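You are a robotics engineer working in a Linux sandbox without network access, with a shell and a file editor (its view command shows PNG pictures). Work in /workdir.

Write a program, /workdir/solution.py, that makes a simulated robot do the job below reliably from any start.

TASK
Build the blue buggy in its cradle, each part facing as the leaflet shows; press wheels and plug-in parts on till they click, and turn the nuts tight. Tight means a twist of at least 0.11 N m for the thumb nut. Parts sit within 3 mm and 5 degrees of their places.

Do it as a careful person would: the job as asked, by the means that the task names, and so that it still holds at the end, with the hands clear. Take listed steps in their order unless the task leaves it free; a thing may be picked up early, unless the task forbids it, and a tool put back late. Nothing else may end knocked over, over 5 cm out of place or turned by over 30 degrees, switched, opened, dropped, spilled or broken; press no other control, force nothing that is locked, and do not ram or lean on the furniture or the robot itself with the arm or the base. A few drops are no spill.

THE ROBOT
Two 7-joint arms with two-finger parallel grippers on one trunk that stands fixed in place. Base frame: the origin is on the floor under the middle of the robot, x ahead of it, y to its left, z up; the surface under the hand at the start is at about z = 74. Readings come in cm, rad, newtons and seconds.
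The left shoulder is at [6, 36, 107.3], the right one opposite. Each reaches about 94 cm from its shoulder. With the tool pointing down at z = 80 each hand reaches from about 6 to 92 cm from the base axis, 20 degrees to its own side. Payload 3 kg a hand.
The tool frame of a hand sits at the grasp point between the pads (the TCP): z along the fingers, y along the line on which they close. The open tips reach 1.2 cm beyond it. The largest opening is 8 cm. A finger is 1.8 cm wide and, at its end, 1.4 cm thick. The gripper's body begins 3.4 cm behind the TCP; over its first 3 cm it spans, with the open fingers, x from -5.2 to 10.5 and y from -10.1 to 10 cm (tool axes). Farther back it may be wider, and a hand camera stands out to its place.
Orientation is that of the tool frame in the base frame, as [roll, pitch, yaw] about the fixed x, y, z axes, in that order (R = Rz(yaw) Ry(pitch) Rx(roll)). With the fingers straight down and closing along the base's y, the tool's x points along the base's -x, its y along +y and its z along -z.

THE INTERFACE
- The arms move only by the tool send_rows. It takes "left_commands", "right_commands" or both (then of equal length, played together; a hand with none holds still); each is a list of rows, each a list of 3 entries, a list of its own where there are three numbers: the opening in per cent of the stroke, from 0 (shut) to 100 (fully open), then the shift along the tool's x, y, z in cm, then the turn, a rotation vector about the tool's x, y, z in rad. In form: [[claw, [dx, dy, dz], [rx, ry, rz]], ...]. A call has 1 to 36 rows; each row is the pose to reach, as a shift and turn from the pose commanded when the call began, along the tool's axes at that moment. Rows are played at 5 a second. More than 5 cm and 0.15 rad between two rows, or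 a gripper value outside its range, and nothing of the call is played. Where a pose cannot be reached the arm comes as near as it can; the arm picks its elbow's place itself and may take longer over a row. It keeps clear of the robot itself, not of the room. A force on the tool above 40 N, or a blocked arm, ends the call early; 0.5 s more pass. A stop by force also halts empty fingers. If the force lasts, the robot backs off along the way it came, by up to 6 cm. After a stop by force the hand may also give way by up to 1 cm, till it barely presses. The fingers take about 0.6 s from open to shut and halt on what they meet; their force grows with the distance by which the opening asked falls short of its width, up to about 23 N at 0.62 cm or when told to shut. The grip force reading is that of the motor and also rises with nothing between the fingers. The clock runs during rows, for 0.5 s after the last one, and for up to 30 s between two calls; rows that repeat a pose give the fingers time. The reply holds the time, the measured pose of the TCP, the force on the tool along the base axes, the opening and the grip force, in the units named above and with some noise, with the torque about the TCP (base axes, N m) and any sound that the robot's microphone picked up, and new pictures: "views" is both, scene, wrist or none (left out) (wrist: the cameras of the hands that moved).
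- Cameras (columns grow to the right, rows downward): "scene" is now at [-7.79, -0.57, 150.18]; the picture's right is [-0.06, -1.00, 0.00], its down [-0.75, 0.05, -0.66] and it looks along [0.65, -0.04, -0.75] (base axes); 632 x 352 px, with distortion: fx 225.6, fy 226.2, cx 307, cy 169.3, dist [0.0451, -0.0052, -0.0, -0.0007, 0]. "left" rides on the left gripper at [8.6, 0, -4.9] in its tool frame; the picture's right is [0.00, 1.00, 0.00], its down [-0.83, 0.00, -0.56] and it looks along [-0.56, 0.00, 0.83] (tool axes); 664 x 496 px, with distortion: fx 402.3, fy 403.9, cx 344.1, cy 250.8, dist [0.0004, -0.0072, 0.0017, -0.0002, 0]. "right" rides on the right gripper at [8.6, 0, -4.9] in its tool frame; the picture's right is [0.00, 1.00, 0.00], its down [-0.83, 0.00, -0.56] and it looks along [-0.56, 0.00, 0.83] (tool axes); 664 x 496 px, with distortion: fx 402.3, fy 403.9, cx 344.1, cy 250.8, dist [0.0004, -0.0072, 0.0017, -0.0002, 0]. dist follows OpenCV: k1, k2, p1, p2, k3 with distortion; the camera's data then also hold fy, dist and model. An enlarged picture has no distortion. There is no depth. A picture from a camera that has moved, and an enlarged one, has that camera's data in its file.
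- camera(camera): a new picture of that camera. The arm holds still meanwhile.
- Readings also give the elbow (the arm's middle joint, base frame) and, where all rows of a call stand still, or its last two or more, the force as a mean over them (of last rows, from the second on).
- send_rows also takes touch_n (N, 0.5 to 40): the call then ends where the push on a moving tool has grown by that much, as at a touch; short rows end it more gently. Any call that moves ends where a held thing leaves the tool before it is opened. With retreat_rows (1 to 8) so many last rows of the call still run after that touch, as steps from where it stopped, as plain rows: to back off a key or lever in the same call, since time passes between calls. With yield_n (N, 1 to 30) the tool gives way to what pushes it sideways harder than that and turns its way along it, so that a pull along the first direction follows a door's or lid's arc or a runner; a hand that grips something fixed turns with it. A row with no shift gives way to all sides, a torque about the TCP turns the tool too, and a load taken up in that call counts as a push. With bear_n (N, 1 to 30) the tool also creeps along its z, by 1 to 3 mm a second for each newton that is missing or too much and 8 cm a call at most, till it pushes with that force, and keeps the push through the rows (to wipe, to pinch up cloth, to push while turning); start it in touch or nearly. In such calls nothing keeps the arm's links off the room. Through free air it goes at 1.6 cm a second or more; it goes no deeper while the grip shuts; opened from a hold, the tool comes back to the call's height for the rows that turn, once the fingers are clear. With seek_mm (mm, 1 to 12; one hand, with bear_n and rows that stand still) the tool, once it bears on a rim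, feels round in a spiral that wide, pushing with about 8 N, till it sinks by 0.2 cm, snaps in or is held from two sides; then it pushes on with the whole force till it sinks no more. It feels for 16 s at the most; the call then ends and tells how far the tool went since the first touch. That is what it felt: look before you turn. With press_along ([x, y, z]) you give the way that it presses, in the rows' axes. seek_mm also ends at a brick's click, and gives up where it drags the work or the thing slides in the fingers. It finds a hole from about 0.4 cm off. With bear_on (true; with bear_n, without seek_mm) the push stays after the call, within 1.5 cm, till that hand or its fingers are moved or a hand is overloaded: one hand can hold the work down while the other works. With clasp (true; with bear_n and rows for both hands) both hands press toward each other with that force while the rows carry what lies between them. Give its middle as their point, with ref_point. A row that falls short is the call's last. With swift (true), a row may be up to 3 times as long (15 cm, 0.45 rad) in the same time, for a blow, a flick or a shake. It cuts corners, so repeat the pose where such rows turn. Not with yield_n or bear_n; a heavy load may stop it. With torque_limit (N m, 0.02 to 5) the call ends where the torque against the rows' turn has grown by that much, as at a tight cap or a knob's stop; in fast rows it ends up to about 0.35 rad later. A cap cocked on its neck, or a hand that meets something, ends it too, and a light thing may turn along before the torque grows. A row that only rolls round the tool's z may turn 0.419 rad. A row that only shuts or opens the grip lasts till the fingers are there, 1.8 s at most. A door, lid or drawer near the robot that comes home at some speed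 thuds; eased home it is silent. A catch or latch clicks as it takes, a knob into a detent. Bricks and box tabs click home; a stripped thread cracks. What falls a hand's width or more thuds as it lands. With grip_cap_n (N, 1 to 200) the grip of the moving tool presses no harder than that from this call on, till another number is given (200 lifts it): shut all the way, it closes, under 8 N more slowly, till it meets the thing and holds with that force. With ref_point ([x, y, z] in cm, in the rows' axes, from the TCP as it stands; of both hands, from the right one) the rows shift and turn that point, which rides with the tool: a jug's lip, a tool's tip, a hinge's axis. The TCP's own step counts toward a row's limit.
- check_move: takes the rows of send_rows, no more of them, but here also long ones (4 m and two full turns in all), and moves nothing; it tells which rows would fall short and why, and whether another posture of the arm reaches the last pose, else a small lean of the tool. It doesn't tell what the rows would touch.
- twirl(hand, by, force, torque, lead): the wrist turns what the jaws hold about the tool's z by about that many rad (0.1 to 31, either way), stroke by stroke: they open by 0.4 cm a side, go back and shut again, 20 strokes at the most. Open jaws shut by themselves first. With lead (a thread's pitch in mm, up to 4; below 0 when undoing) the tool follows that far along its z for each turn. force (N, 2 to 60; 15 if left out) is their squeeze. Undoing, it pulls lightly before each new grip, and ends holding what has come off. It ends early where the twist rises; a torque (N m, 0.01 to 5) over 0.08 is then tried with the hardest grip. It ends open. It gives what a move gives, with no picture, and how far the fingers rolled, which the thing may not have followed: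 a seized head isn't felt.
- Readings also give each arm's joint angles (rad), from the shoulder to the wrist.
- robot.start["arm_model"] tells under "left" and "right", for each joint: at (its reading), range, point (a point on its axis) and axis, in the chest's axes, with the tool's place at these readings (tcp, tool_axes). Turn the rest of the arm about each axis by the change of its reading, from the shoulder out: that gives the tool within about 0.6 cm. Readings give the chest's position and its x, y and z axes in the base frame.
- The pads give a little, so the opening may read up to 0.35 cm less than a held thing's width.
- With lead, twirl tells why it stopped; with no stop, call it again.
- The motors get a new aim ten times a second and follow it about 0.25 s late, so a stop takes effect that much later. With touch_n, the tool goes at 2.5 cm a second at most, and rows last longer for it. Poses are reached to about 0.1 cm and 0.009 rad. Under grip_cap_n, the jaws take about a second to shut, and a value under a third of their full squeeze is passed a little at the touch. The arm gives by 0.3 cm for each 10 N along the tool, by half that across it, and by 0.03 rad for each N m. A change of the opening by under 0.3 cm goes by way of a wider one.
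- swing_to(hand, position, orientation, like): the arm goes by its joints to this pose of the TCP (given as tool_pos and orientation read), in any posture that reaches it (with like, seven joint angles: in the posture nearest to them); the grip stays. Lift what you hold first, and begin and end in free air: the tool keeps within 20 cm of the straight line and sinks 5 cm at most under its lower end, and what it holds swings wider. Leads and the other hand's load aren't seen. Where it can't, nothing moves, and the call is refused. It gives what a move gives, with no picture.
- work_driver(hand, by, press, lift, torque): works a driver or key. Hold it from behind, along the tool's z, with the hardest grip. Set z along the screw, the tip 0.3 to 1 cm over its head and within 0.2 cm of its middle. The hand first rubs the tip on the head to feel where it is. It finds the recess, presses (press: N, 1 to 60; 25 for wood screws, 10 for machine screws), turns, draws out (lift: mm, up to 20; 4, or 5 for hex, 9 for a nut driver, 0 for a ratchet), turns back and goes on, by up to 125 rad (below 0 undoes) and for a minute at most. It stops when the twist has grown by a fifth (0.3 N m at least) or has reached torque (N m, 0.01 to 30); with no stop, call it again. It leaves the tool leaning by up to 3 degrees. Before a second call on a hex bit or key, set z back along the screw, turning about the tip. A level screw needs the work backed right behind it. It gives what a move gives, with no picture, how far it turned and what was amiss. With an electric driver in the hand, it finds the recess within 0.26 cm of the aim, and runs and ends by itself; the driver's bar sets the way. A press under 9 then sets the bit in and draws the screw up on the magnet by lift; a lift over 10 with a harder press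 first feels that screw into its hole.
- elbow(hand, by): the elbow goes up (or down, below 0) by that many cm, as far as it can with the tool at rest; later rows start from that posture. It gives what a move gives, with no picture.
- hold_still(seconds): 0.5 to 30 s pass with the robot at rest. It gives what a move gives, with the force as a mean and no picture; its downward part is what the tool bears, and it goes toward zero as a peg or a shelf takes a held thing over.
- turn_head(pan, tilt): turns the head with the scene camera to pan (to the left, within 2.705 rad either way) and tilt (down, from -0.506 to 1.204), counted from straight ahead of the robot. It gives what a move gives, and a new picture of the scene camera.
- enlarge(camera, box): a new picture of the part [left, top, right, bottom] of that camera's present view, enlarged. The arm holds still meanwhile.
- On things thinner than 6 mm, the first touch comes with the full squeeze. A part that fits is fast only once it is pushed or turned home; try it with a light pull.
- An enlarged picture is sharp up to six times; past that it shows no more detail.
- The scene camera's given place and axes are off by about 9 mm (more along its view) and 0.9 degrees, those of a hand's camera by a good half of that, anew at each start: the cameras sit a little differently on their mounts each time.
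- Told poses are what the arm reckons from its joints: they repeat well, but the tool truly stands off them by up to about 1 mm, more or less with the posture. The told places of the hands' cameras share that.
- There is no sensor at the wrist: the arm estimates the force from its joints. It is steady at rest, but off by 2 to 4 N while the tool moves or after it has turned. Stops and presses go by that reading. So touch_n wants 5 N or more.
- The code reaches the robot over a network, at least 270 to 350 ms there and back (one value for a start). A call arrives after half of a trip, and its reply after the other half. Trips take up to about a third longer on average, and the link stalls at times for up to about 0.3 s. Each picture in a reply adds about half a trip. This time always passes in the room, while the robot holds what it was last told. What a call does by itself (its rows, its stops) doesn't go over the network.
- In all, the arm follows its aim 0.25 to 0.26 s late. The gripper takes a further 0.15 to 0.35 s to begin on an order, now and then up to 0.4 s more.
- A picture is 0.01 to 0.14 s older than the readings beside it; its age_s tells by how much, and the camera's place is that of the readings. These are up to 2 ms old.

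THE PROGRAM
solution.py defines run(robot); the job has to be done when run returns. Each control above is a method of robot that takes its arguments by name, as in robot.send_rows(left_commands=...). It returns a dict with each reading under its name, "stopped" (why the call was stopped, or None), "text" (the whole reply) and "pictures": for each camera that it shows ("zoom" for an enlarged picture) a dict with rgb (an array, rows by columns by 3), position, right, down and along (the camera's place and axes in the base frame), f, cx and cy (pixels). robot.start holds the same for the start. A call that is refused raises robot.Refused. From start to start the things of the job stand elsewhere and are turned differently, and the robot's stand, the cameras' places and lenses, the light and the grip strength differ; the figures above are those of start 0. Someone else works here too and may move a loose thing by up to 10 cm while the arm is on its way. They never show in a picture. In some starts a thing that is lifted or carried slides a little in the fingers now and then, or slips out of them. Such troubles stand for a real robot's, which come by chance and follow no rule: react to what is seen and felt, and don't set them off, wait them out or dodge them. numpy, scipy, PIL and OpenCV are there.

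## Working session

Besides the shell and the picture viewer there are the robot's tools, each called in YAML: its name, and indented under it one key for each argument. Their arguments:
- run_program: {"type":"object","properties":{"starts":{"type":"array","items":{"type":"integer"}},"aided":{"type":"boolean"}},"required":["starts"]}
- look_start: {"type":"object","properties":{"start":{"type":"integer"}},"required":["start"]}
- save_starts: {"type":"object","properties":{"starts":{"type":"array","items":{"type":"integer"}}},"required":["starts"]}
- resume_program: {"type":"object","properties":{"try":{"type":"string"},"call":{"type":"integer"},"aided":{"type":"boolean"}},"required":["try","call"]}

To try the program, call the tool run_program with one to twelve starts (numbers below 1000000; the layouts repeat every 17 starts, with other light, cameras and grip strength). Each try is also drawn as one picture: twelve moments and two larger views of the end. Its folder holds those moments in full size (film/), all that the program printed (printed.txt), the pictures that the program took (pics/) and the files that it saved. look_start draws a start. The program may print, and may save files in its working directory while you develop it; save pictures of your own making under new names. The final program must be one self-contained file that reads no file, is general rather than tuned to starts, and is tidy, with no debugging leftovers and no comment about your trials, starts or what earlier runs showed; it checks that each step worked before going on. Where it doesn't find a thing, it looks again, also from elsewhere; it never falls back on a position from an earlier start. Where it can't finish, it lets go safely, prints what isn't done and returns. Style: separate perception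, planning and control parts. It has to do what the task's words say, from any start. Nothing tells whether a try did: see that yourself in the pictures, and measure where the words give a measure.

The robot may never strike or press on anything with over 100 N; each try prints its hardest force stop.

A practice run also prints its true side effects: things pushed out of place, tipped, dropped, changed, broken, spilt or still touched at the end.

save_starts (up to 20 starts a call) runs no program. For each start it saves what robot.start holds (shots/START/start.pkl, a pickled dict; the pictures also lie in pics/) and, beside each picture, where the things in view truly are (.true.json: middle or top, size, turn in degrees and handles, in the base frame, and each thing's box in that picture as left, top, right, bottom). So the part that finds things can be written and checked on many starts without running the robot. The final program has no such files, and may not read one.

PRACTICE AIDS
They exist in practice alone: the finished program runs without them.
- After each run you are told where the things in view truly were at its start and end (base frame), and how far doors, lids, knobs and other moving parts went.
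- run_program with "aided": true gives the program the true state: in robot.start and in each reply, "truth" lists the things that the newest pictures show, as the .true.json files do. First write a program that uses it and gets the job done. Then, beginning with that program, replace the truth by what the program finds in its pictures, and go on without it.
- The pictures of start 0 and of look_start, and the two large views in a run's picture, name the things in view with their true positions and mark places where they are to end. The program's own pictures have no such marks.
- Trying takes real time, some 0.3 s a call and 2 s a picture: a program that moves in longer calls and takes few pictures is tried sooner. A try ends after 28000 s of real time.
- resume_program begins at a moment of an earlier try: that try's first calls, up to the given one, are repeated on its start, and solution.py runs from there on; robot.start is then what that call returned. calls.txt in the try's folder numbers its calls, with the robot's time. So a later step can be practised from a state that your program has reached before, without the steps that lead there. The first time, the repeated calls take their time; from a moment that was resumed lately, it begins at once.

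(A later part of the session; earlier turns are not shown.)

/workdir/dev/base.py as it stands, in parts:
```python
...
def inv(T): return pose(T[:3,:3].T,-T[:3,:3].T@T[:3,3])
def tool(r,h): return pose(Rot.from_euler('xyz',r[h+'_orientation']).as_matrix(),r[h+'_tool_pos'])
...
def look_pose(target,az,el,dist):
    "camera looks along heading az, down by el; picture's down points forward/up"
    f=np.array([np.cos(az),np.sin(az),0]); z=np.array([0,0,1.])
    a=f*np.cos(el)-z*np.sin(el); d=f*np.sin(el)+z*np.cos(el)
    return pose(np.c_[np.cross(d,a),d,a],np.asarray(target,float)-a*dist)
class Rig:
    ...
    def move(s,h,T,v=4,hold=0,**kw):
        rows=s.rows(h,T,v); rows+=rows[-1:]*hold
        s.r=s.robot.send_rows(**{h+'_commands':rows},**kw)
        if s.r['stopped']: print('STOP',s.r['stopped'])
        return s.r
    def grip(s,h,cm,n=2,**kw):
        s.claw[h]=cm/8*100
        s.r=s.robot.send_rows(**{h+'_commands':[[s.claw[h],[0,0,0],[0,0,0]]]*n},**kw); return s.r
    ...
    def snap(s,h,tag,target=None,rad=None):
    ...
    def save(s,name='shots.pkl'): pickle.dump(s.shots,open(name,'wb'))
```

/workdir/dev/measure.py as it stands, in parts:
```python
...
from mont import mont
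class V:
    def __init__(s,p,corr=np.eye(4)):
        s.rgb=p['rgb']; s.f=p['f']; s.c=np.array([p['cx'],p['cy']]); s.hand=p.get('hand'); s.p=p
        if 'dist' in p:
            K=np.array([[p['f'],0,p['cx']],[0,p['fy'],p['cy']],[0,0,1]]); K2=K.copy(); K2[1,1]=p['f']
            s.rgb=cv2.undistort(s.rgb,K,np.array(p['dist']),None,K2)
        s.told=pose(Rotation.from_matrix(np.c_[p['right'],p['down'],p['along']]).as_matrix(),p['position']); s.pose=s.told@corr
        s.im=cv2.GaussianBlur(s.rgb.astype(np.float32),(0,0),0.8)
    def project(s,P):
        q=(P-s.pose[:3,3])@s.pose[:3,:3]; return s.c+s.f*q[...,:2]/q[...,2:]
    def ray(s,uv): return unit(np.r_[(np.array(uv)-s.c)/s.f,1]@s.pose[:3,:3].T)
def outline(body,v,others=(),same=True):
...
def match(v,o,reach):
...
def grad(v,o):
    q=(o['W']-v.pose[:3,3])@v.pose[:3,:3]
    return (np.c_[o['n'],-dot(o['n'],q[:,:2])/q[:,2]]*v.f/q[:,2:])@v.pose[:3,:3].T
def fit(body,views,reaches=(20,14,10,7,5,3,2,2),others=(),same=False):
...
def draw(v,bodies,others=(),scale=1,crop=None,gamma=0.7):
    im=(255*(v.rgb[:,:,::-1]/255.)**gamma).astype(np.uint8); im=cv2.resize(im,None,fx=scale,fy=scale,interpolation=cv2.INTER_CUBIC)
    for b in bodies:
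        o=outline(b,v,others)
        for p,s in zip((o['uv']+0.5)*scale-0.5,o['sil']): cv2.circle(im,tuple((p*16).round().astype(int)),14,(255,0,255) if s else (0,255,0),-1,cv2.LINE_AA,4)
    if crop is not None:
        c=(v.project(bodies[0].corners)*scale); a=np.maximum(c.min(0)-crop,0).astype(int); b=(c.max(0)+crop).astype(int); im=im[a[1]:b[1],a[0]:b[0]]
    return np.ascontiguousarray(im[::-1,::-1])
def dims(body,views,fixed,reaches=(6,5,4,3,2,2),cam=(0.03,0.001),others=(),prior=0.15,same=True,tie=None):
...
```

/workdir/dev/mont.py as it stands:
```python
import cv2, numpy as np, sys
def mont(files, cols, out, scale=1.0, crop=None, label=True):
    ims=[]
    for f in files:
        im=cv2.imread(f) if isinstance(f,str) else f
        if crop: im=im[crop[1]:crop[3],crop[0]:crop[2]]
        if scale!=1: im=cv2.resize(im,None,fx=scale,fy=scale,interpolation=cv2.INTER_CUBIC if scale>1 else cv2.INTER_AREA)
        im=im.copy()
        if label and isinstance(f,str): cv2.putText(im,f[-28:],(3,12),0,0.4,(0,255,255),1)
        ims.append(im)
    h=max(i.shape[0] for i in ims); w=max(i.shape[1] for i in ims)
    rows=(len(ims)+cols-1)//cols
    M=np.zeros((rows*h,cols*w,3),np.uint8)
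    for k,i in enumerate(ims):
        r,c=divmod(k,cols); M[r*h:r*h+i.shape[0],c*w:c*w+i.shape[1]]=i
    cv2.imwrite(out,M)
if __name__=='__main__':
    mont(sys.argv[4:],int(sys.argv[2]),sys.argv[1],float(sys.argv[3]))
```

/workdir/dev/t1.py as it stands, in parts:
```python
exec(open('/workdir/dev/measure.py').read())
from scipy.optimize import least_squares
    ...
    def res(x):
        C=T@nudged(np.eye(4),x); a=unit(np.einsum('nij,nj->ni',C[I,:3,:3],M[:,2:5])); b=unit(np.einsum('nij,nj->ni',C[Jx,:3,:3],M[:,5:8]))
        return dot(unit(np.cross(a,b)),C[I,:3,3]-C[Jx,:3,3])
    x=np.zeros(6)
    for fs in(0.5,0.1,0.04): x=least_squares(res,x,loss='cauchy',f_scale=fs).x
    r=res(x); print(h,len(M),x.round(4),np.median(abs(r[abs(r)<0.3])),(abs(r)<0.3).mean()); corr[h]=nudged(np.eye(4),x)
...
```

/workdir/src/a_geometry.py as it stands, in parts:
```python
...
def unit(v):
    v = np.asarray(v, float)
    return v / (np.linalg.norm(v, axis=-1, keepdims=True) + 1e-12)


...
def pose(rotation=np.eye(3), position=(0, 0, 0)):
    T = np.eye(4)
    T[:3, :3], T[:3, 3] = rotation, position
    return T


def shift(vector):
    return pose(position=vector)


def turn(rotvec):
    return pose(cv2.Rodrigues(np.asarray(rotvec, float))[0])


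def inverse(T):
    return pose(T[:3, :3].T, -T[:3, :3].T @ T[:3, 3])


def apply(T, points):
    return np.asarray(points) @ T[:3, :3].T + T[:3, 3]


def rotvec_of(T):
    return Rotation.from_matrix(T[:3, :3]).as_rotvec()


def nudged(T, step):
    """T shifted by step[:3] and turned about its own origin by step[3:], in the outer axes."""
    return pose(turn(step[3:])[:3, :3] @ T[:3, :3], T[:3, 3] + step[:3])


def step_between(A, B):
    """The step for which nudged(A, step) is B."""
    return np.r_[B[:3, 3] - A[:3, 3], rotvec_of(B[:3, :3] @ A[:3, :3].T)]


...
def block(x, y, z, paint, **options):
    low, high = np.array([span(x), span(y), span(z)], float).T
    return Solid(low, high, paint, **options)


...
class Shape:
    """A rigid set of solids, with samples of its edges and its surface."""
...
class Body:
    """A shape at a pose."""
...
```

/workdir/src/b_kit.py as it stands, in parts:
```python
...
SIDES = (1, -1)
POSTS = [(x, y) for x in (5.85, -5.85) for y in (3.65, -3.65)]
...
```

View /workdir/dev/v.png

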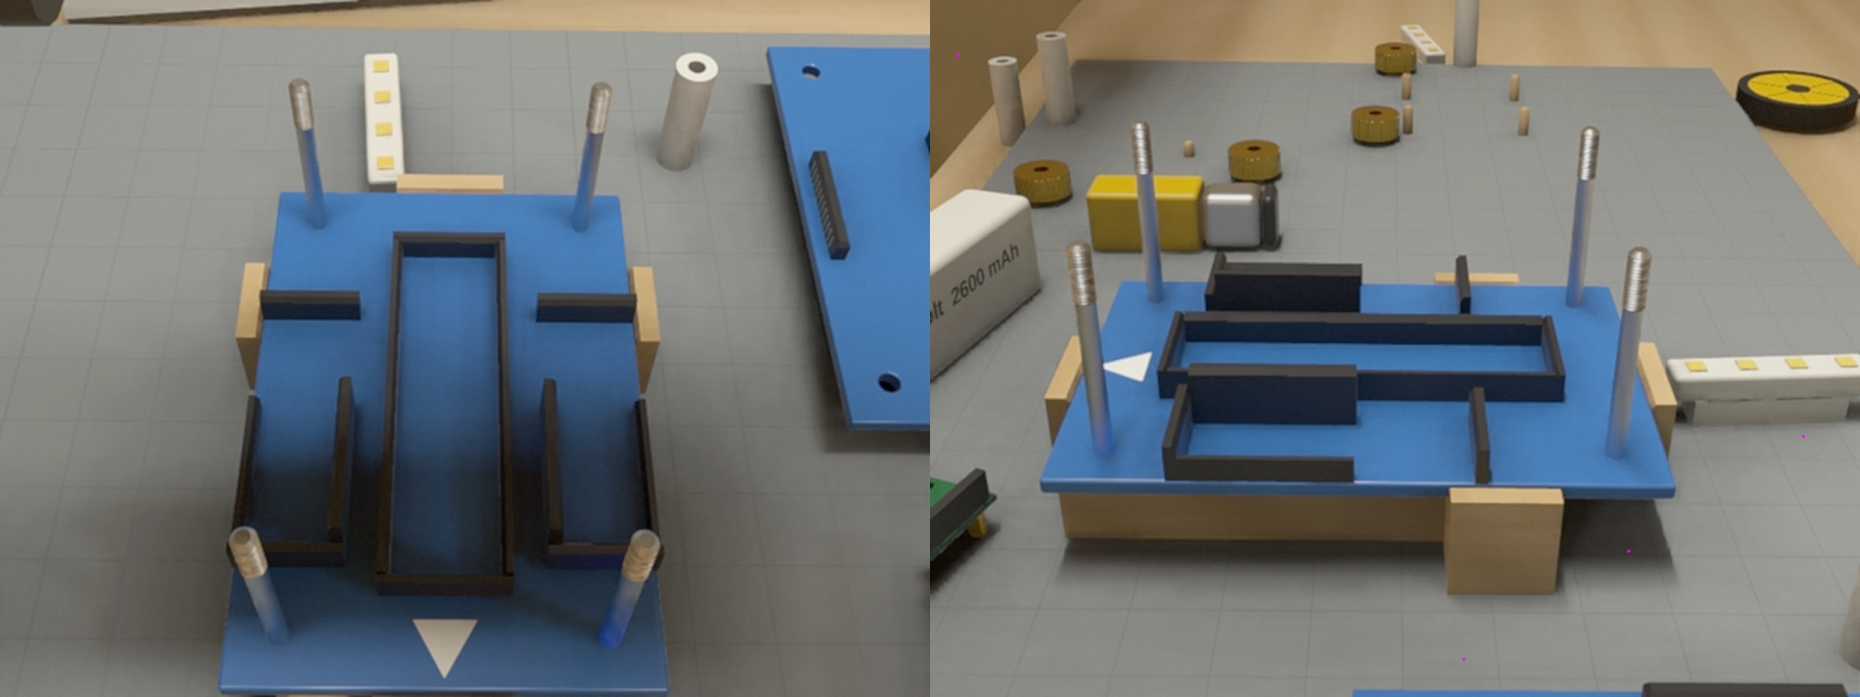

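```bash
cd /workdir && python3 - <<'E'
s=open('dev/t1.py').read()
s=s.replace("return dot(unit(np.cross(a,b)),C[I,:3,3]-C[Jx,:3,3])","t=C[I,:3,3]-C[Jx,:3,3]; return np.r_[dot(unit(np.cross(a,unit(t))),b)*30,np.tile(x[:3]*0.01,10)]")
s=s.replace("for fs in(0.5,0.1,0.04): x=least_squares(res,x,","for fs in(0.2,0.1,0.04): x=least_squares(res,x,bounds=([-1.5]*3+[-.04]*3,[1.5]*3+[.04]*3),")
open('dev/t1.py','w').write(s)
s=open('dev/measure.py').read()
open('dev/measure.py','w').write(s+"np.set_printoptions(suppress=True,linewidth=160)\n")
E
python3 dev/t1.py
```

```text
right 4651 [ 0.4711  0.4688 -0.9012 -0.0003 -0.0103 -0.0123] 0.018627105058564575 0.4385814996795557
left 4251 [ 0.2518 -0.0264 -0.7149  0.0007  0.0006  0.0012] 0.025864963314418392 0.39850502219107686
[51.20666295  0.95943323 78.37687884]
[57.98202145  1.01234212 78.37687884]
1 right [0.69 0.59] [58.05  1.   78.7 ] [-0.03  0.01  0.17]
3 right [0.61 0.53] [57.76  1.03 78.9 ] [-0.05  0.19  0.24]
5 right [0.64 0.67] [57.89  0.79 78.86] [-0.14 -0.05  0.22]
7 right [0.62 0.54] [57.84  1.22 78.85] [ 0.03 -0.09  0.11]
9 right [0.59 0.78] [58.13  0.74 78.87] [-0.25 -0.15  0.18]
11 right [0.55 0.64] [58.03  0.6  78.7 ] [-0.25 -0.26  0.11]
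13 right [0.56 0.77] [57.75  0.96 78.62] [-0.   -0.44  0.  ]
15 right [0.54 0.82] [58.11  1.   78.74] [-0.18  0.57  0.28]
44 left [0.67 0.6 ] [58.03  1.01 77.98] [0.18 0.03 0.15]
46 left [0.63 0.51] [58.15  1.02 78.24] [-0.02  0.11  0.2 ]
48 left [0.62 0.68] [58.07  0.94 78.23] [0.12 0.02 0.23]
50 left [0.58 0.64] [58.09  1.12 78.23] [-0.31  0.06  0.19]
52 left [0.58 0.77] [57.95  0.91 78.26] [ 0.19 -0.24  0.25]
54 left [0.59 0.64] [58.01  0.82 78.28] [ 0.35 -0.17  0.24]
56 left [0.58 0.73] [58.22  0.95 78.32] [-0.26 -0.15  0.15]
58 left [0.53 0.77] [57.83  0.97 78.  ] [0.18 0.51 0.15]
   blue  [-7.000,7.000] [-4.800,4.800] [-0.349,-0.000]
   steel rod [5.589,6.044] [3.388,3.844] [-0.042,5.227]
   steel rod [5.589,6.044] [-3.848,-3.393] [-0.048,5.219]
   steel rod [-6.071,-5.611] [3.385,3.845] [-0.050,5.230]
   steel rod [-6.068,-5.609] [-3.850,-3.392] [-0.060,5.225]
   black  [-4.913,4.901] [1.265,1.495] [0.030,0.826]
   black  [4.659,4.905] [-1.491,1.486] [0.050,0.828]
   black  [-3.978,-0.118] [2.271,2.570] [0.048,1.405]
   black  [-4.242,-0.120] [4.582,4.810] [0.031,0.628]
   black  [-4.268,-3.984] [2.269,4.801] [0.046,0.931]
   black  [2.558,2.844] [2.275,4.801] [0.043,0.933]
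   black  [-4.917,4.903] [-1.500,-1.269] [0.032,0.818]
   black  [-4.923,-4.682] [-1.497,1.487] [0.048,0.810]
   black  [-3.967,-0.119] [-2.576,-2.278] [0.039,1.394]
   black  [-4.082?,-0.117] [-4.806,-4.589] [0.027,0.625]
   black  [-4.269,-3.962] [-4.805,-2.280] [0.050,0.700]
   black  [2.557,2.846] [-4.805,-2.280] [0.040,0.927]
  med res 0.29 pos [57.99  0.91 78.57] rpy [-0.1  0.   0.2]
```

```bash
cd /workdir && python3 - <<'E'
s=open('src/b_kit.py').read()
a=s.index('POSTS ='); b=s.index('DECK =')
s=s[:a]+'''POSTS = [(x, y) for x in (5.8, -5.8) for y in (3.6, -3.6)]

CHASSIS = Shape(
    [block(7, 4.8, (-0.4, 0), 'blue', fillet=0.08), block((-6.2, -5.55), 0.3, (0, 0.02), 'white', outlined=False)]
    + [rod(x, y, (-0.2, 5.2), 0.22, 'steel', fillet=0.15) for x, y in POSTS]
    + [solid for s in SIDES for solid in (
        block(4.91, (1.26 * s, 1.5 * s), (0, 0.8), 'black'),
        block((4.66 * s, 4.91 * s), 1.5, (0, 0.8), 'black'),
        block((-4.0, -0.1), (2.27 * s, 2.57 * s), (0, 1.4), 'black'),
        block((-4.0, -0.1), (4.58 * s, 4.8 * s), (0, 0.6), 'black'),
        block((-4.26, -3.96), (2.27 * s, 4.8 * s), (0, 0.9), 'black'),
        block((2.55, 2.85), (2.27 * s, 4.8 * s), (0, 0.9), 'black'))], 0.5)
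'''+s[b:]
open('src/b_kit.py','w').write(s)
s=open('dev/measure.py').read()
s=s.replace("s.im=cv2.GaussianBlur(s.rgb.astype(np.float32),(0,0),0.8)","s.im=cv2.GaussianBlur((s.rgb.astype(np.float32)/90)**GAMMA*90/GAMMA,(0,0),0.8)")
s=s.replace("class V:","GAMMA=1.0\nclass V:")
s+='''
def calib(body,vs,corr,reaches=(10,6,4,3,2,2),cam=(0.03,0.001)):
    err=np.zeros((len(vs),6))
    for reach in reaches:
        N=12+6*len(vs); J,r,w=[],[],[]
        for k,v in enumerate(vs):
            v.pose=nudged(v.told@corr,err[k])
            o=outline(body,v,(),False); a,b=match(v,o,reach); g=grad(v,o); j=np.zeros((len(a),N))
            j[:,:6]=np.c_[g,np.cross(o['W']-body.pose[:3,3],g)]; c=np.cross(o['W']-v.pose[:3,3],g)
            j[:,6:12]=-np.c_[g@v.told[:3,:3],c@v.told[:3,:3]]; j[:,12+6*k:18+6*k]=-np.c_[g,c]
            J.append(j); r.append(a); w.append(b)
        J,r,w=np.vstack(J),np.concatenate(r),np.concatenate(w); x=np.zeros(N)
        P=np.r_[np.full(12,1e-3),np.tile(np.repeat(1/np.array(cam)**2,3),len(vs))]; e=np.r_[np.zeros(12),-err.ravel()]
        for sg in (reach,reach/2,reach/3,reach/3):
            ww=w/(1+((r-J@x)/sg)**2)**2; x=np.linalg.solve(J.T@(J*ww[:,None])+np.diag(P),J.T@(ww*r)+P*e)
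        body.pose=nudged(body.pose,x[:6]); corr=nudged(corr,x[6:12]); err+=x[12:].reshape(-1,6)
    return corr,err,np.median(abs(r-J@x))
'''
open('dev/measure.py','w').write(s)
E
cat > dev/t2.py <<'E'
exec(open('/workdir/dev/measure.py').read())
S=pickle.load(open('runs/003_start0/shots.pkl','rb')); corr=pickle.load(open('dev/corr0.pkl','rb')); out={}
for GAMMA in (1,2.2):
  for tag in('cal','chassis'):
    for h in corr:
        vs=[V(s) for s in S if s['tag']==tag and s['hand']==h]; b=Body(CHASSIS,shift([58,1,78.8 if h=='right' else 78.2]))
        c,err,m=calib(b,vs,corr[h]); out[h]=c
        print(GAMMA,tag,h,step_between(np.eye(4),c).round(4),'chassis',b.pose[:3,3].round(3),(rotvec_of(b.pose)/DEG).round(2),'res',m.round(2),'err',err.std(0).round(4))
pickle.dump(out,open('dev/corr0b.pkl','wb'))
E
python3 dev/t2.py
```

```text
1 cal right [ 0.489   0.4923 -0.324   0.0012 -0.0106 -0.0115] chassis [58.033  1.011 78.431] [-0.04 -0.03  0.12] res 0.32 err [0.0073 0.0079 0.017  0.0002 0.0001 0.0002]
1 cal left [ 0.3081 -0.0255 -0.8331  0.0016 -0.0005  0.0043] chassis [58.015  1.048 78.382] [-0.08 -0.04  0.01] res 0.4 err [0.0063 0.0057 0.0182 0.0002 0.0002 0.0001]
1 chassis right [ 0.521   0.436  -0.268  -0.0002 -0.0124 -0.0096] chassis [58.043  1.017 78.421] [-0.08 -0.05 -0.01] res 0.28 err [0.0097 0.0076 0.0171 0.0003 0.0002 0.0003]
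1 chassis left [ 0.2415 -0.0986 -0.8022 -0.0005  0.0015  0.0011] chassis [58.019  1.047 78.387] [-0.06 -0.03  0.22] res 0.34 err [0.0087 0.0081 0.0177 0.0003 0.0002 0.0002]
2.2 cal right [ 0.4461  0.5217 -0.2844  0.0031 -0.0091 -0.0123] chassis [58.03   1.008 78.384] [-0.04 -0.01  0.2 ] res 0.32 err [0.0064 0.0102 0.0228 0.0002 0.0002 0.0002]
2.2 cal left [ 0.303  -0.0155 -0.8147  0.0023 -0.0001  0.0046] chassis [58.016  1.053 78.348] [-0.07 -0.06  0.02] res 0.34 err [0.0068 0.009  0.0253 0.0002 0.0003 0.0001]
2.2 chassis right [ 0.5037  0.4521 -0.2581  0.0008 -0.0117 -0.01  ] chassis [58.038  1.019 78.401] [-0.08 -0.05  0.03] res 0.31 err [0.0069 0.0096 0.023  0.0003 0.0002 0.0002]
2.2 chassis left [ 0.2591 -0.0957 -0.7988 -0.0001  0.0007  0.0018] chassis [58.011  1.042 78.373] [-0.06 -0.03  0.18] res 0.33 err [0.0064 0.0102 0.0251 0.0003 0.0002 0.0001]
```

```bash
cd /workdir && cat > dev/t3.py <<'E'
exec(open('/workdir/dev/measure.py').read())
import json
def load(f):
    p=json.load(open(f+'.json')); p['rgb']=cv2.imread(f+'.png')[:,:,::-1]; return p
d='runs/002_start0/pics/'
full=V(load(d+'004_right'))
def cmp(full,z):
    s=z.f/full.f; A=np.array([[s,0,z.c[0]-s*full.c[0]],[0,s,z.c[1]-s*full.c[1]]])
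    w=cv2.warpAffine(full.rgb,A,(664,496),flags=cv2.INTER_CUBIC).mean(2).astype(np.float32); g=cv2.GaussianBlur(z.rgb.mean(2).astype(np.float32),(0,0),s*0.6)
    cc,W=cv2.findTransformECC(g,w,np.eye(2,3,dtype=np.float32),cv2.MOTION_AFFINE)
    c=np.array([332,248,1]); return f"at {((c[:2]-z.c)/s+full.c).round()} cc {cc:.3f} shift(native px) {((W@c-c[:2])/s).round(2)} lin {(W[:,:2]-np.eye(2)).ravel().round(4)}"
for k in range(6,15): print(cmp(full,V(load(d+f'{k:03d}_zoom'))))
S=pickle.load(open('runs/003_start0/shots.pkl','rb'))
for i in (0,2,4,6,8,43,45,47,49): 
    a,b=V(S[i]),V(S[i+1]); print(cmp(a,b),step_between(a.told,b.told).round(4),step_between(np.eye(4),inverse(S[i]['tool'])@a.told).round(3))
E
python3 dev/t3.py
```

```text
at [169. 114.] cc 0.992 shift(native px) [-0.21 -0.28] lin [-0.0006  0.0001 -0.0006 -0.0006]
at [340. 115.] cc 0.993 shift(native px) [-0.16 -0.22] lin [ 0.0003 -0.0003  0.0005 -0.0012]
at [511. 114.] cc 0.986 shift(native px) [-0.11 -0.46] lin [ 0.0001 -0.0005 -0.0031  0.    ]
at [170. 244.] cc 0.995 shift(native px) [-0.22 -0.21] lin [ 0.0002 -0.     -0.0005  0.0011]
at [340. 245.] cc 0.991 shift(native px) [-0.19 -0.26] lin [-0.      0.0004 -0.      0.001 ]
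at [510. 244.] cc 0.996 shift(native px) [-0.1  -0.13] lin [ 0.001  -0.0004  0.0021  0.0005]
at [170. 374.] cc 0.999 shift(native px) [-0.27 -0.25] lin [ 0.0002 -0.0005  0.0005 -0.0006]
at [340. 374.] cc 0.996 shift(native px) [-0.22 -0.22] lin [-0.     -0.     -0.0003  0.0006]
at [510. 374.] cc 0.998 shift(native px) [-0.21 -0.23] lin [-0.0004 -0.0004 -0.0007  0.0013]
at [343. 249.] cc 0.995 shift(native px) [-0.26 -0.09] lin [ 0.0002 -0.0002 -0.      0.0006] [ 0.01   -0.01    0.      0.     -0.0002 -0.0001] [ 8.598 -0.065 -4.929 -0.469 -0.467  1.52 ]
at [343. 249.] cc 0.996 shift(native px) [-0.19 -0.23] lin [-0.0002  0.0003 -0.0002 -0.0002] [ 0.01    0.01    0.     -0.0001  0.0002  0.0001] [ 8.605 -0.019 -4.937 -0.468 -0.468  1.519]
at [344. 248.] cc 0.995 shift(native px) [-0.14 -0.25] lin [-0.0003 -0.0015  0.0006 -0.0004] [ 0.      0.     -0.01   -0.      0.0002 -0.0006] [ 8.627  0.036 -4.927 -0.467 -0.469  1.521]
at [343. 249.] cc 0.996 shift(native px) [-0.21 -0.07] lin [-0.0004  0.0008 -0.0001 -0.0004] [ 0.01   -0.01   -0.01   -0.     -0.      0.0003] [ 8.597 -0.029 -4.946 -0.468 -0.469  1.519]
at [343. 250.] cc 0.996 shift(native px) [-0.07 -0.2 ] lin [-0.0002 -0.0007  0.0006 -0.0006] [ 0.      0.     -0.01   -0.0001  0.0001 -0.0001] [ 8.583  0.05  -4.951 -0.466 -0.469  1.52 ]
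at [345. 249.] cc 0.993 shift(native px) [-0.19 -0.18] lin [-0.0006  0.     -0.0003 -0.0002] [ 0.      0.      0.01   -0.0001 -0.0002  0.0001] [ 8.577  0.075 -4.849 -0.469 -0.469  1.52 ]
at [344. 248.] cc 0.996 shift(native px) [-0.22 -0.35] lin [-0.0006  0.0002 -0.0007 -0.0008] [0.     0.     0.     0.0002 0.0003 0.    ] [ 8.565  0.032 -4.857 -0.468 -0.467  1.52 ]
at [343. 249.] cc 0.995 shift(native px) [-0.24 -0.15] lin [-0.0002  0.0008 -0.0004 -0.0004] [-0.01   -0.01    0.     -0.     -0.      0.0006] [ 8.675  0.013 -4.867 -0.468 -0.467  1.518]
at [345. 249.] cc 0.993 shift(native px) [-0.2  -0.14] lin [-0.0001 -0.0007 -0.     -0.001 ] [ 0.      0.01    0.     -0.0001  0.     -0.0002] [ 8.587  0.075 -4.867 -0.469 -0.468  1.521]
```

```bash
cd /workdir && cat > dev/t4.py <<'E'
exec(open('/workdir/dev/measure.py').read())
S=pickle.load(open('runs/003_start0/shots.pkl','rb'))
for i in list(range(0,16))+list(range(16,43,4)):
    s=S[i]; told=V(s).told
    print(s['read']['clock'],'idle',s['read']['left_tool_pos'],s['read']['chest axes'][0][1],'mount',(inverse(s['tool'])@told)[:3,3].round(3),'base',(told[:3,3]-apply(s['tool'],[8.6,0,-4.9])).round(3))
for h in('left','right'):
    M=np.array([inverse(s['tool'])@V(s).told for s in S if s['hand']==h]); print(M.mean(0).round(4),M.std(0)[:3,3])
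E
python3 dev/t4.py
```

```text
3.5 idle [44.08, 26.42, 107.81] 0.0 mount [ 8.598 -0.065 -4.929] base [ 0.018 -0.065  0.023]
3.5 idle [44.08, 26.42, 107.81] 0.0 mount [ 8.59  -0.075 -4.935] base [ 0.028 -0.075  0.023]
7.6 idle [44.09, 26.41, 107.79] -0.0001 mount [ 8.605 -0.019 -4.937] base [-0.005 -0.019  0.037]
7.6 idle [44.09, 26.41, 107.79] -0.0001 mount [ 8.595 -0.009 -4.937] base [ 0.005 -0.009  0.037]
10.9 idle [44.09, 26.41, 107.8] 0.0 mount [ 8.627  0.036 -4.927] base [-0.044 -0.005  0.027]
10.9 idle [44.09, 26.41, 107.8] 0.0 mount [ 8.627  0.036 -4.917] base [-0.044 -0.005  0.017]
15.2 idle [44.08, 26.42, 107.8] 0.0001 mount [ 8.597 -0.029 -4.946] base [-0.018 -0.023  0.046]
15.2 idle [44.08, 26.42, 107.8] 0.0001 mount [ 8.583 -0.029 -4.936] base [-0.008 -0.033  0.036]
20.8 idle [44.09, 26.4, 107.81] 0.0 mount [ 8.583  0.05  -4.951] base [-0.052 -0.001  0.051]
20.8 idle [44.09, 26.4, 107.81] 0.0 mount [ 8.583  0.05  -4.941] base [-0.052 -0.001  0.041]
23.8 idle [44.09, 26.37, 107.8] -0.0002 mount [ 8.57  -0.01  -4.884] base [ 0.01   0.034 -0.001]
23.8 idle [44.09, 26.37, 107.8] -0.0002 mount [ 8.557 -0.02  -4.889] base [0.02  0.044 0.009]
27.6 idle [44.09, 26.4, 107.8] 0.0 mount [ 8.569  0.02  -4.95 ] base [-0.001  0.02   0.059]
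27.6 idle [44.09, 26.4, 107.8] 0.0 mount [ 8.557  0.016 -4.955] base [0.009 0.02  0.069]
32.0 idle [44.1, 26.41, 107.8] 0.0001 mount [ 8.618 -0.052 -5.031] base [0.013 0.053 0.132]
32.0 idle [44.1, 26.41, 107.8] 0.0001 mount [ 8.623 -0.044 -5.03 ] base [0.013 0.043 0.132]
36.5 idle [44.09, 26.39, 107.81] 0.0 mount [ 8.628 -0.035 -4.923] base [-0.01  -0.035  0.034]
55.3 idle [44.09, 26.41, 107.8] 0.0 mount [ 8.557  0.027 -4.94 ] base [-0.051 -0.002  0.04 ]
74.6 idle [44.08, 26.43, 107.79] 0.0001 mount [ 8.54  -0.038 -4.925] base [-0.019 -0.061  0.04 ]
95.8 idle [44.1, 26.39, 107.8] -0.0001 mount [ 8.58   0.08  -4.934] base [-0.08   0.003  0.039]
115.0 idle [44.09, 26.39, 107.8] 0.0 mount [ 8.567  0.009 -4.904] base [0.026 0.014 0.018]
133.7 idle [44.11, 26.39, 107.79] 0.0 mount [ 8.6    0.006 -4.92 ] base [-0.01   0.004  0.018]
154.8 idle [44.11, 26.39, 107.79] 0.0 mount [ 8.634 -0.003 -4.902] base [-0.027 -0.003  0.021]
[[ 0.0002 -0.8267 -0.5626  8.5954]
 [ 1.      0.      0.0003  0.0276]
 [-0.0003 -0.5626  0.8267 -4.8686]
 [ 0.      0.      0.      1.    ]] [0.04021925 0.05726031 0.03045709]
[[ 0.0004 -0.8269 -0.5624  8.5894]
 [ 1.      0.0004  0.0001 -0.0016]
 [ 0.0001 -0.5624  0.8269 -4.93  ]
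 [ 0.      0.      0.      1.    ]] [0.03098423 0.03469718 0.03183191]
```

```bash
cd /workdir && cat > dev/t5.py <<'E'
exec(open('/workdir/dev/measure.py').read())
S=pickle.load(open('runs/003_start0/shots.pkl','rb')); corr=pickle.load(open('dev/corr0b.pkl','rb'))
GAMMA=2.2
M=pose(np.c_[[0,1,0],[-.8268,0,-.5625],[-.5625,0,.8268]],[8.6,0,-4.9])
b=Body(CHASSIS,shift([58.02,1.02,78.4])); vs=[V(s,corr[s['hand']]) for s in S if s['tag']=='chassis']
dims(b,vs,[(0,0),(0,1),(0,3),(0,4),(0,5)],cam=(0.06,0.001)); shape=b.shape
for mode in('told','tool'):
    for h in corr:
        vs=[V(s) for s in S if s['tag']=='chassis' and s['hand']==h]; b=Body(shape,shift([58.02,1.02,78.4]))
        if mode=='tool':
            for v in vs: v.told=v.p['tool']@M
        c,err,m=calib(b,vs,corr[h],cam=(0.1,0.001))
        print(mode,h,step_between(np.eye(4),c).round(4),'chassis',b.pose[:3,3].round(3),(rotvec_of(b.pose)/DEG).round(2),'res',m.round(2),'err',err.std(0).round(4))
E
python3 dev/t5.py
```

```text
   blue  [-7.000,7.000] [-4.800,4.800] [-0.419,0.000]
   steel rod [5.582,6.047] [3.380,3.846] [-0.206?,5.179]
   steel rod [5.581,6.046] [-3.847,-3.382] [-0.186?,5.173]
   steel rod [-6.063,-5.598] [3.380,3.845] [-0.109,5.186]
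   steel rod [-6.061,-5.598] [-3.847,-3.383] [-0.082,5.186]
   black  [-4.915,4.915] [1.259,1.509] [-0.034,0.774]
   black  [4.654,4.915] [-1.497,1.499] [-0.012,0.794]
   black  [-3.978,-0.094] [2.268,2.474] [-0.016,1.513]
   black  [-3.998?,-0.102] [4.575,4.818] [0.023,0.581]
   black  [-4.268,-3.975] [2.265,4.805] [0.006,0.905]
   black  [2.555,2.853] [2.265,4.807] [-0.108,0.900]
   black  [-4.921,4.910] [-1.504,-1.256] [-0.028,0.795]
   black  [-4.920,-4.673] [-1.501,1.496] [0.006,0.796]
   black  [-3.970,-0.102] [-2.568,-2.268] [-0.015,1.490]
   black  [-3.985?,-0.104] [-4.803,-4.572] [-0.017,0.602]
   black  [-4.268,-3.971] [-4.804,-2.267] [0.005,0.902]
   black  [2.554,2.853] [-4.809,-2.267] [-0.112,0.898]
  med res 0.31 pos [58.03  1.03 78.36] rpy [-0.1 -0.   0.1]
told right [ 0.5147  0.4148 -0.2899 -0.     -0.012  -0.0099] chassis [58.036  1.019 78.388] [-0.06 -0.03  0.02] res 0.23 err [0.0184 0.0171 0.0476 0.0002 0.0003 0.0003]
told left [ 0.2716 -0.078  -0.8482  0.0006  0.0002  0.0021] chassis [58.011  1.042 78.38 ] [-0.05 -0.01  0.15] res 0.26 err [0.012  0.0208 0.0424 0.0004 0.0004 0.0002]
tool right [ 0.4865  0.4199 -0.2757  0.     -0.0108 -0.0102] chassis [58.035  1.033 78.341] [-0.02 -0.    0.05] res 0.23 err [0.0224 0.0248 0.0553 0.0003 0.0005 0.0011]
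tool left [ 0.3038 -0.0546 -0.844   0.0006 -0.0002  0.0021] chassis [58.024  0.981 78.42 ] [-0.09  0.01  0.13] res 0.26 err [0.0287 0.027  0.0491 0.0005 0.0006 0.0012]
```

```bash
cd /workdir && cat > dev/t6.py <<'E'
exec(open('/workdir/dev/measure.py').read())
S=pickle.load(open('runs/003_start0/shots.pkl','rb'))
corr={'right':nudged(np.eye(4),np.array([0.5147,0.4148,-0.2899,0,-0.012,-0.0099])),'left':nudged(np.eye(4),np.array([0.2716,-0.078,-0.8482,0.0006,0.0002,0.0021]))}
GAMMA=1.6
def at(p,yaw,R=np.eye(4)): return shift(p)@turn(Z*yaw*DEG)@R
P={'motor':(MOTOR,at([51.65,-11.7,76.9],-5,turn(X*np.pi)),[(0,0),(0,1),(0,2)]),'deck':(DECK,at([65,-14,77.9],0),[(0,0),(0,1),(0,5)]),'computer':(COMPUTER,at([46.3,-4.5,75.8],250),[(0,0),(0,1),(0,5)]),
'driver':(DRIVER,at([45.8,-22.9,75.8],173),[(0,0),(0,1),(0,5)]),'sensor':(SENSOR,at([71.82,-36.0,74],109),[(0,0),(0,1),(0,5)]),'battery':(BATTERY,at([45,6.1,77.45],253),[(0,0),(0,1),(0,5)]),
'nut':(NUT,at([53.4,19.8,75.8],0),[(0,0),(0,1),(0,5)]),'spacer':(SPACER,at([44.4,25.8,77.7],0),[(0,0),(0,1),(0,5)]),'wheel':(WHEEL,at([60.5,-35,75.3],0,turn(X*21*DEG))@shift(-0.7*Z),[(0,0),(0,1),(0,5)]),'strip':(STRIP,at([60.75,39.85,74],105),[(0,0),(0,1),(0,5)])}
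ims=[]; out={}
for n,(sh,T,fx) in P.items():
    if len(sys.argv)>1 and n not in sys.argv: continue
    vs=[V(s,corr[s['hand']]) for s in S if s['tag']==n]; b=Body(sh,T); print(n,np.round(fit(b,vs,(14,10,7,5,3)),2))
    dims(b,vs,fx,reaches=(10,8,6,5,4,3,2,2),cam=(0.03,0.0005)); out[n]=b.pose
    b.shape=Shape(b.shape.solids,0.15)
    for i in (1,2):
        im=draw(vs[i],[b],crop=15); s=min(470/im.shape[1],330/im.shape[0]); ims.append(draw(vs[i],[b],scale=s,crop=15*s))
mont(ims,4,'dev/v.png')
if len(sys.argv)==1: pickle.dump((corr,out),open('dev/poses0.pkl','wb'))
E
python3 dev/t6.py
```

```text
motor [0.38 1.18]
   yellow  [-3.200,0.584] [-0.950,0.923] [-1.100,1.170]
   steel  [0.605,2.691] [-0.834,0.788] [-1.002,0.978]
   black  [2.633?,3.213] [-0.749,0.688] [-0.950,0.893]
   yellow rod [-2.539,-1.674] [0.946,1.342] [-0.461,0.404]
   white rod [-2.381,-1.840] [1.282,2.122] [-0.306,0.235]
  med res 0.21 pos [ 51.62 -11.73  76.89] rpy [-179.4   -0.    -0. ]
deck [0.68 0.52]
   blue  [-7.000,7.018] [-4.800,4.798] [-0.361,-0.000]
   black  [-0.897,2.909] [-0.710,0.701] [0.048,0.495]
   black  [-0.501,2.507] [-0.405,0.447] [0.400?,1.151]
   black  [-6.112,-5.504] [-1.000,0.996] [0.025,0.645]
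   black  [-3.500?,3.500?] [-2.500?,2.500?] [-2.100?,-0.300?]
   black  [-1.797,1.807] [4.013,4.415] [0.016,0.624]
   black  [-1.796,1.810] [-4.410,-4.017] [0.023,0.667]
   black rod [5.532,6.117] [3.326,3.911] [0.001,0.006]
   black rod [5.526,6.117] [-3.911,-3.320] [0.012,0.017]
   black rod [-6.108,-5.521] [3.314,3.901] [0.001,0.006]
   black rod [-6.104,-5.523] [-3.902,-3.321] [0.004,0.009]
  med res 0.18 pos [ 65.02 -13.98  77.75] rpy [ 0.  -0.1  0. ]
computer [0.35 1.01]
   green  [-3.300,3.309] [-2.100,2.098] [0.811,0.960]
   steel  [1.973,3.257] [-0.679,0.694] [0.995,1.699]
   black  [-1.792,1.009] [-0.576,0.595] [0.976,1.397]
   black  [-1.507,0.712] [-0.299,0.299] [1.400?,1.993]
   black  [-3.005,-2.116] [-0.556,0.551] [0.986,1.114]
   black  [-3.082,1.888] [1.811,2.111] [0.972,1.787]
   black  [-3.092,1.901] [-2.085,-1.823] [0.988,1.808]
   brass rod [2.688,3.127] [1.479,1.918] [0.027,0.800?]
   brass rod [2.734,3.131] [-1.925,-1.528] [0.031,0.800?]
   brass rod [-3.093,-2.704] [1.509,1.898] [-0.001,0.800?]
   brass rod [-3.123,-2.683] [-1.923,-1.483] [0.026,0.800?]
  med res 0.26 pos [46.32 -4.47 75.79] rpy [   0.1    0.  -110.5]
driver [0.54 0.77]
   red  [-2.200,2.208] [-1.700,1.698] [0.814,0.960]
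   sky  [-2.045,-1.351] [-1.192,1.197] [0.990,1.797]
   steel  [-0.794,0.805] [-0.795,0.799] [1.002,2.312]
   black  [-1.388?,1.366?] [-0.611?,0.554] [-0.025,0.800?]
   black rod [1.294,1.933] [0.581,1.220] [0.975,1.711]
   black rod [1.291,1.932] [-1.224,-0.583] [0.973,1.718]
  med res 0.25 pos [ 45.85 -22.89  75.78] rpy [ -0.    0.  173.1]
sensor [0.32 1.27]
   teal  [-0.450,0.450] [-2.250,2.159] [0.693,2.800]
   black  [-0.397,0.580] [-1.415?,1.335] [-0.109,0.703]
   steel rod [-1.058,-0.456] [0.454,1.960] [0.992,2.498]
   black rod [-1.064,-1.004] [0.607,1.809] [1.145,2.347]
   steel rod [-1.056,-0.453] [-2.053,-0.546] [0.992,2.499]
   black rod [-1.062,-1.002] [-1.900,-0.698] [1.145,2.347]
  med res 0.12 pos [ 71.76 -36.01  74.13] rpy [ -0.    0.1 108.6]
battery [0.56 0.58]
   white  [-4.600,4.574] [-1.200,1.161] [-1.622,1.650]
  med res 0.16 pos [45.02  6.13 77.42] rpy [   0.2   -0.  -106.5]
nut [0.47 0.96]
   brass rod [-1.000,1.010] [-1.000,1.010] [0.290,1.200]
   brass rod [-0.680?,0.700?] [-0.708?,0.673?] [0.042?,0.250?]
   black rod [-0.279,0.289] [-0.279,0.289] [-0.005?,1.202]
  med res 0.16 pos [53.4  19.86 75.8 ] rpy [-0.1  0.1 -0. ]
spacer [0.48 0.77]
   white rod [-0.600,0.608] [-0.600,0.608] [-1.925,1.900]
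   black rod [-0.265,0.272] [-0.265,0.272] [-1.905?,1.899]
  med res 0.13 pos [44.43 25.84 77.69] rpy [-0.   0.  -7.1]
wheel [0.34 1.29]
   black rod [-2.870,2.942] [-2.870,2.942] [0.394,1.400]
   yellow rod [-2.363,2.428] [-2.348?,2.444] [0.495?,1.391?]
   black rod [-0.567,0.633] [-0.561?,0.639] [1.000?,1.362?]
   yellow rod [-0.600?,0.600?] [-0.600?,0.600?] [0.000?,0.500?]
  med res 0.13 pos [ 60.5  -34.74  74.72] rpy [ 20.9   5.3 -13.6]
strip [0.21 1.04]
   white  [-2.800,2.887] [-0.500,0.567] [0.728,1.300]
   white  [-1.951,2.006] [-0.458,0.218] [-0.263,0.700?]
   yellow  [-2.233,-1.699] [-0.267,0.133] [1.401,1.431]
   yellow  [-0.892,-0.368] [-0.264,0.263] [1.360,1.390]
   yellow  [0.539,0.951] [-0.202,0.220] [1.277,1.307]
   yellow  [1.861,2.373] [-0.210,0.223] [1.290,1.320]
  med res 0.43 pos [60.6  39.69 74.02] rpy [  4.7   0.1 103.9]
```

View /workdir/dev/v.png

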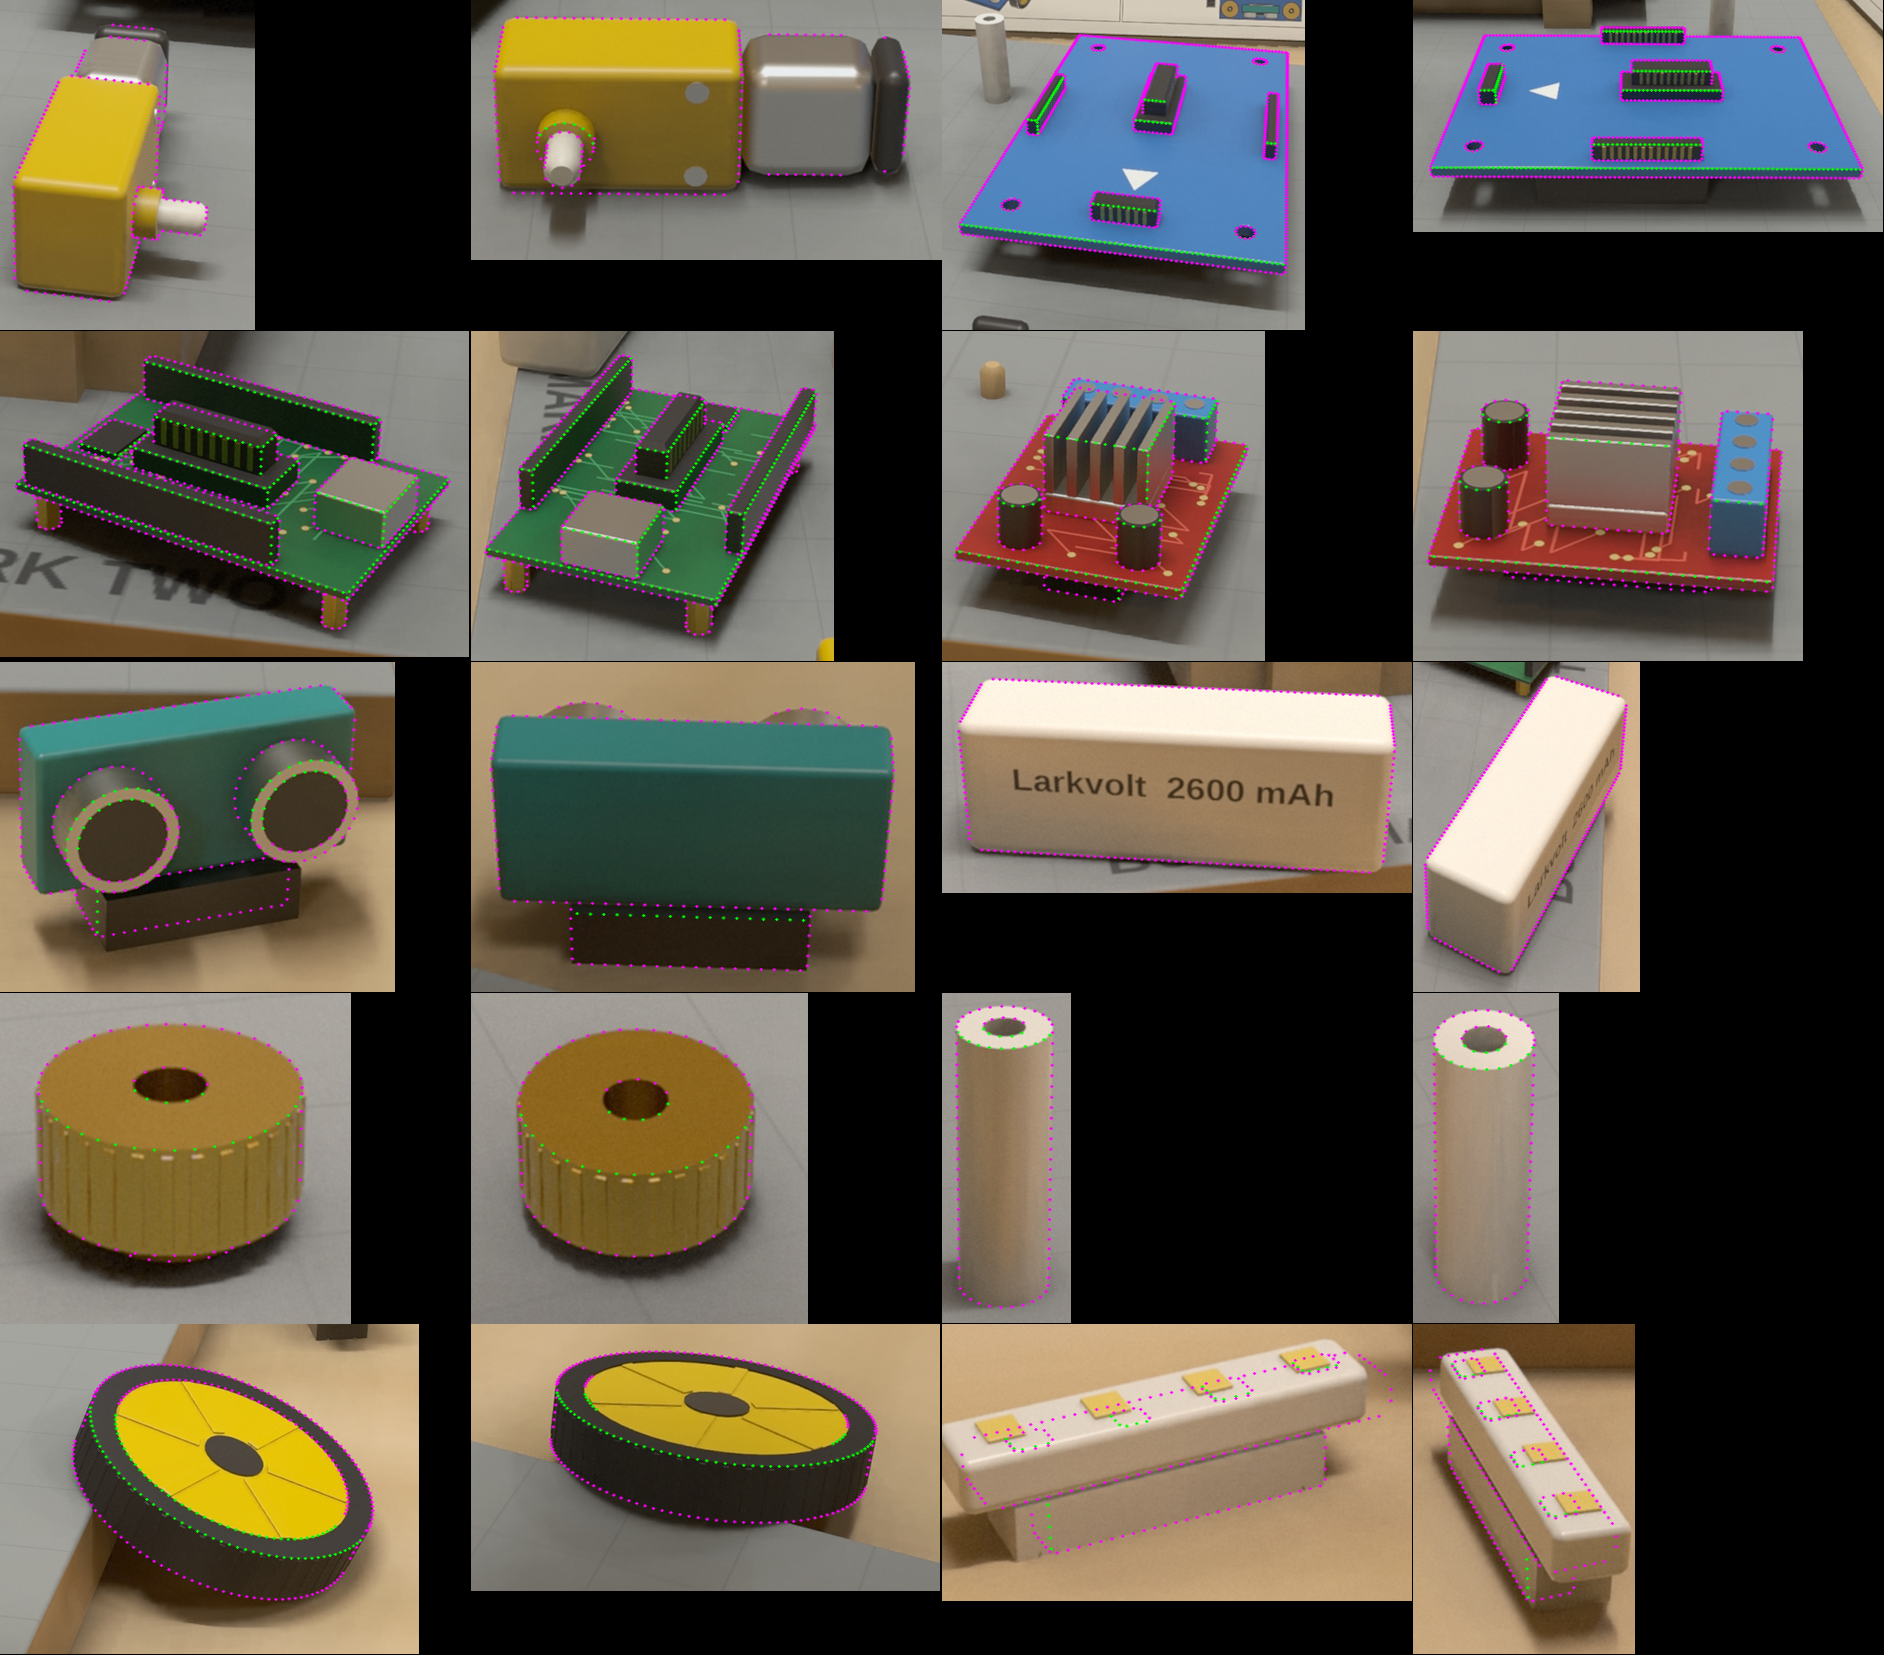

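```bash
cd /workdir
cat > solution.py <<'E'
import sys,os; sys.path.insert(0,'/workdir/dev')
from base import *
def run(robot):
    print(os.popen('ps aux --sort=-%cpu | head -5 | cut -c1-150').read())
    g=Rig(robot); corr,P=pickle.load(open('/workdir/dev/poses0.pkl','rb'))
    rz=lambda a:pose(Rot.from_euler('z',a,degrees=True).as_matrix()); rx=lambda a:pose(Rot.from_euler('x',a,degrees=True).as_matrix())
    sh=lambda *p:pose(None,p)
    down=pose(np.diag([-1.,1,-1]))
    P['wheel']=sh(78.9,33.1,74); P['strip']=sh(60.75,39.85,74)@rz(104)
    jobs=[('right','computer',sh(0,0,1.6)@rz(180),6),('right','driver',sh(0,0,1.5)@rz(180),5),('right','sensor',sh(0,0,2.2)@rz(-90),6),('right','deck',sh(1,0,1.35),3),
          ('left','wheel',sh(0,0,1.4),7.5),('left','strip',sh(0,0,1.7)@rz(180),3),('left','nut',sh(0,0,1.5),3.5)]
    for h,n,G,w in jobs:
        o='left' if h=='right' else 'right'; sg=1 if h=='right' else -1
        T=P[n]@G@down; g.claw[h]=w/8*100
        g.move(h,sh(0,0,14)@T); g.move(h,sh(0,0,4)@T); g.snap(h,'hover_'+n); g.move(h,T,2); r=g.grip(h,0); print(n,r[h+'_finger_gap'],r[h+'_grasp_force'],(inv(T)@tool(r,h))[:3,3].round(2))
        g.move(h,sh(0,0,20)@T); p=g.snap(h,'hand_'+n); p['held']=inv(G@down)
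        Sh=sh(48,-8*sg,104)@rx(80*sg)@rz(90*sg)@down
        g.move(h,Sh); c=(Sh@np.array([0,0,1,1]))[:3]; rad={'deck':8,'nut':2}.get(n,4)
        for az,el in((-90,5),(-45,20),(-15,35)):
            g.move(o,look_pose(c,np.radians(az*sg),np.radians(el),29)@inv(g.mount)); p=g.snap(o,'under_'+n,c,rad); p['part']=tool(g.r,h)@inv(G@down)
            if n in('driver','nut'): g.snap(o,'gripper'); g.snap(o,'gripper',(Sh@np.array([0,0,-2,1]))[:3],6)
        g.move(h,sh(0,0,20)@T); g.move(h,sh(0,0,3)@T); g.move(h,sh(0,0,0.05)@T,1); g.grip(h,w); g.move(h,sh(0,0,16)@T)
        if n=='deck': g.move('right',sh(42,-38,105)@down)
    g.save()
E
```

```text
(no output)
```

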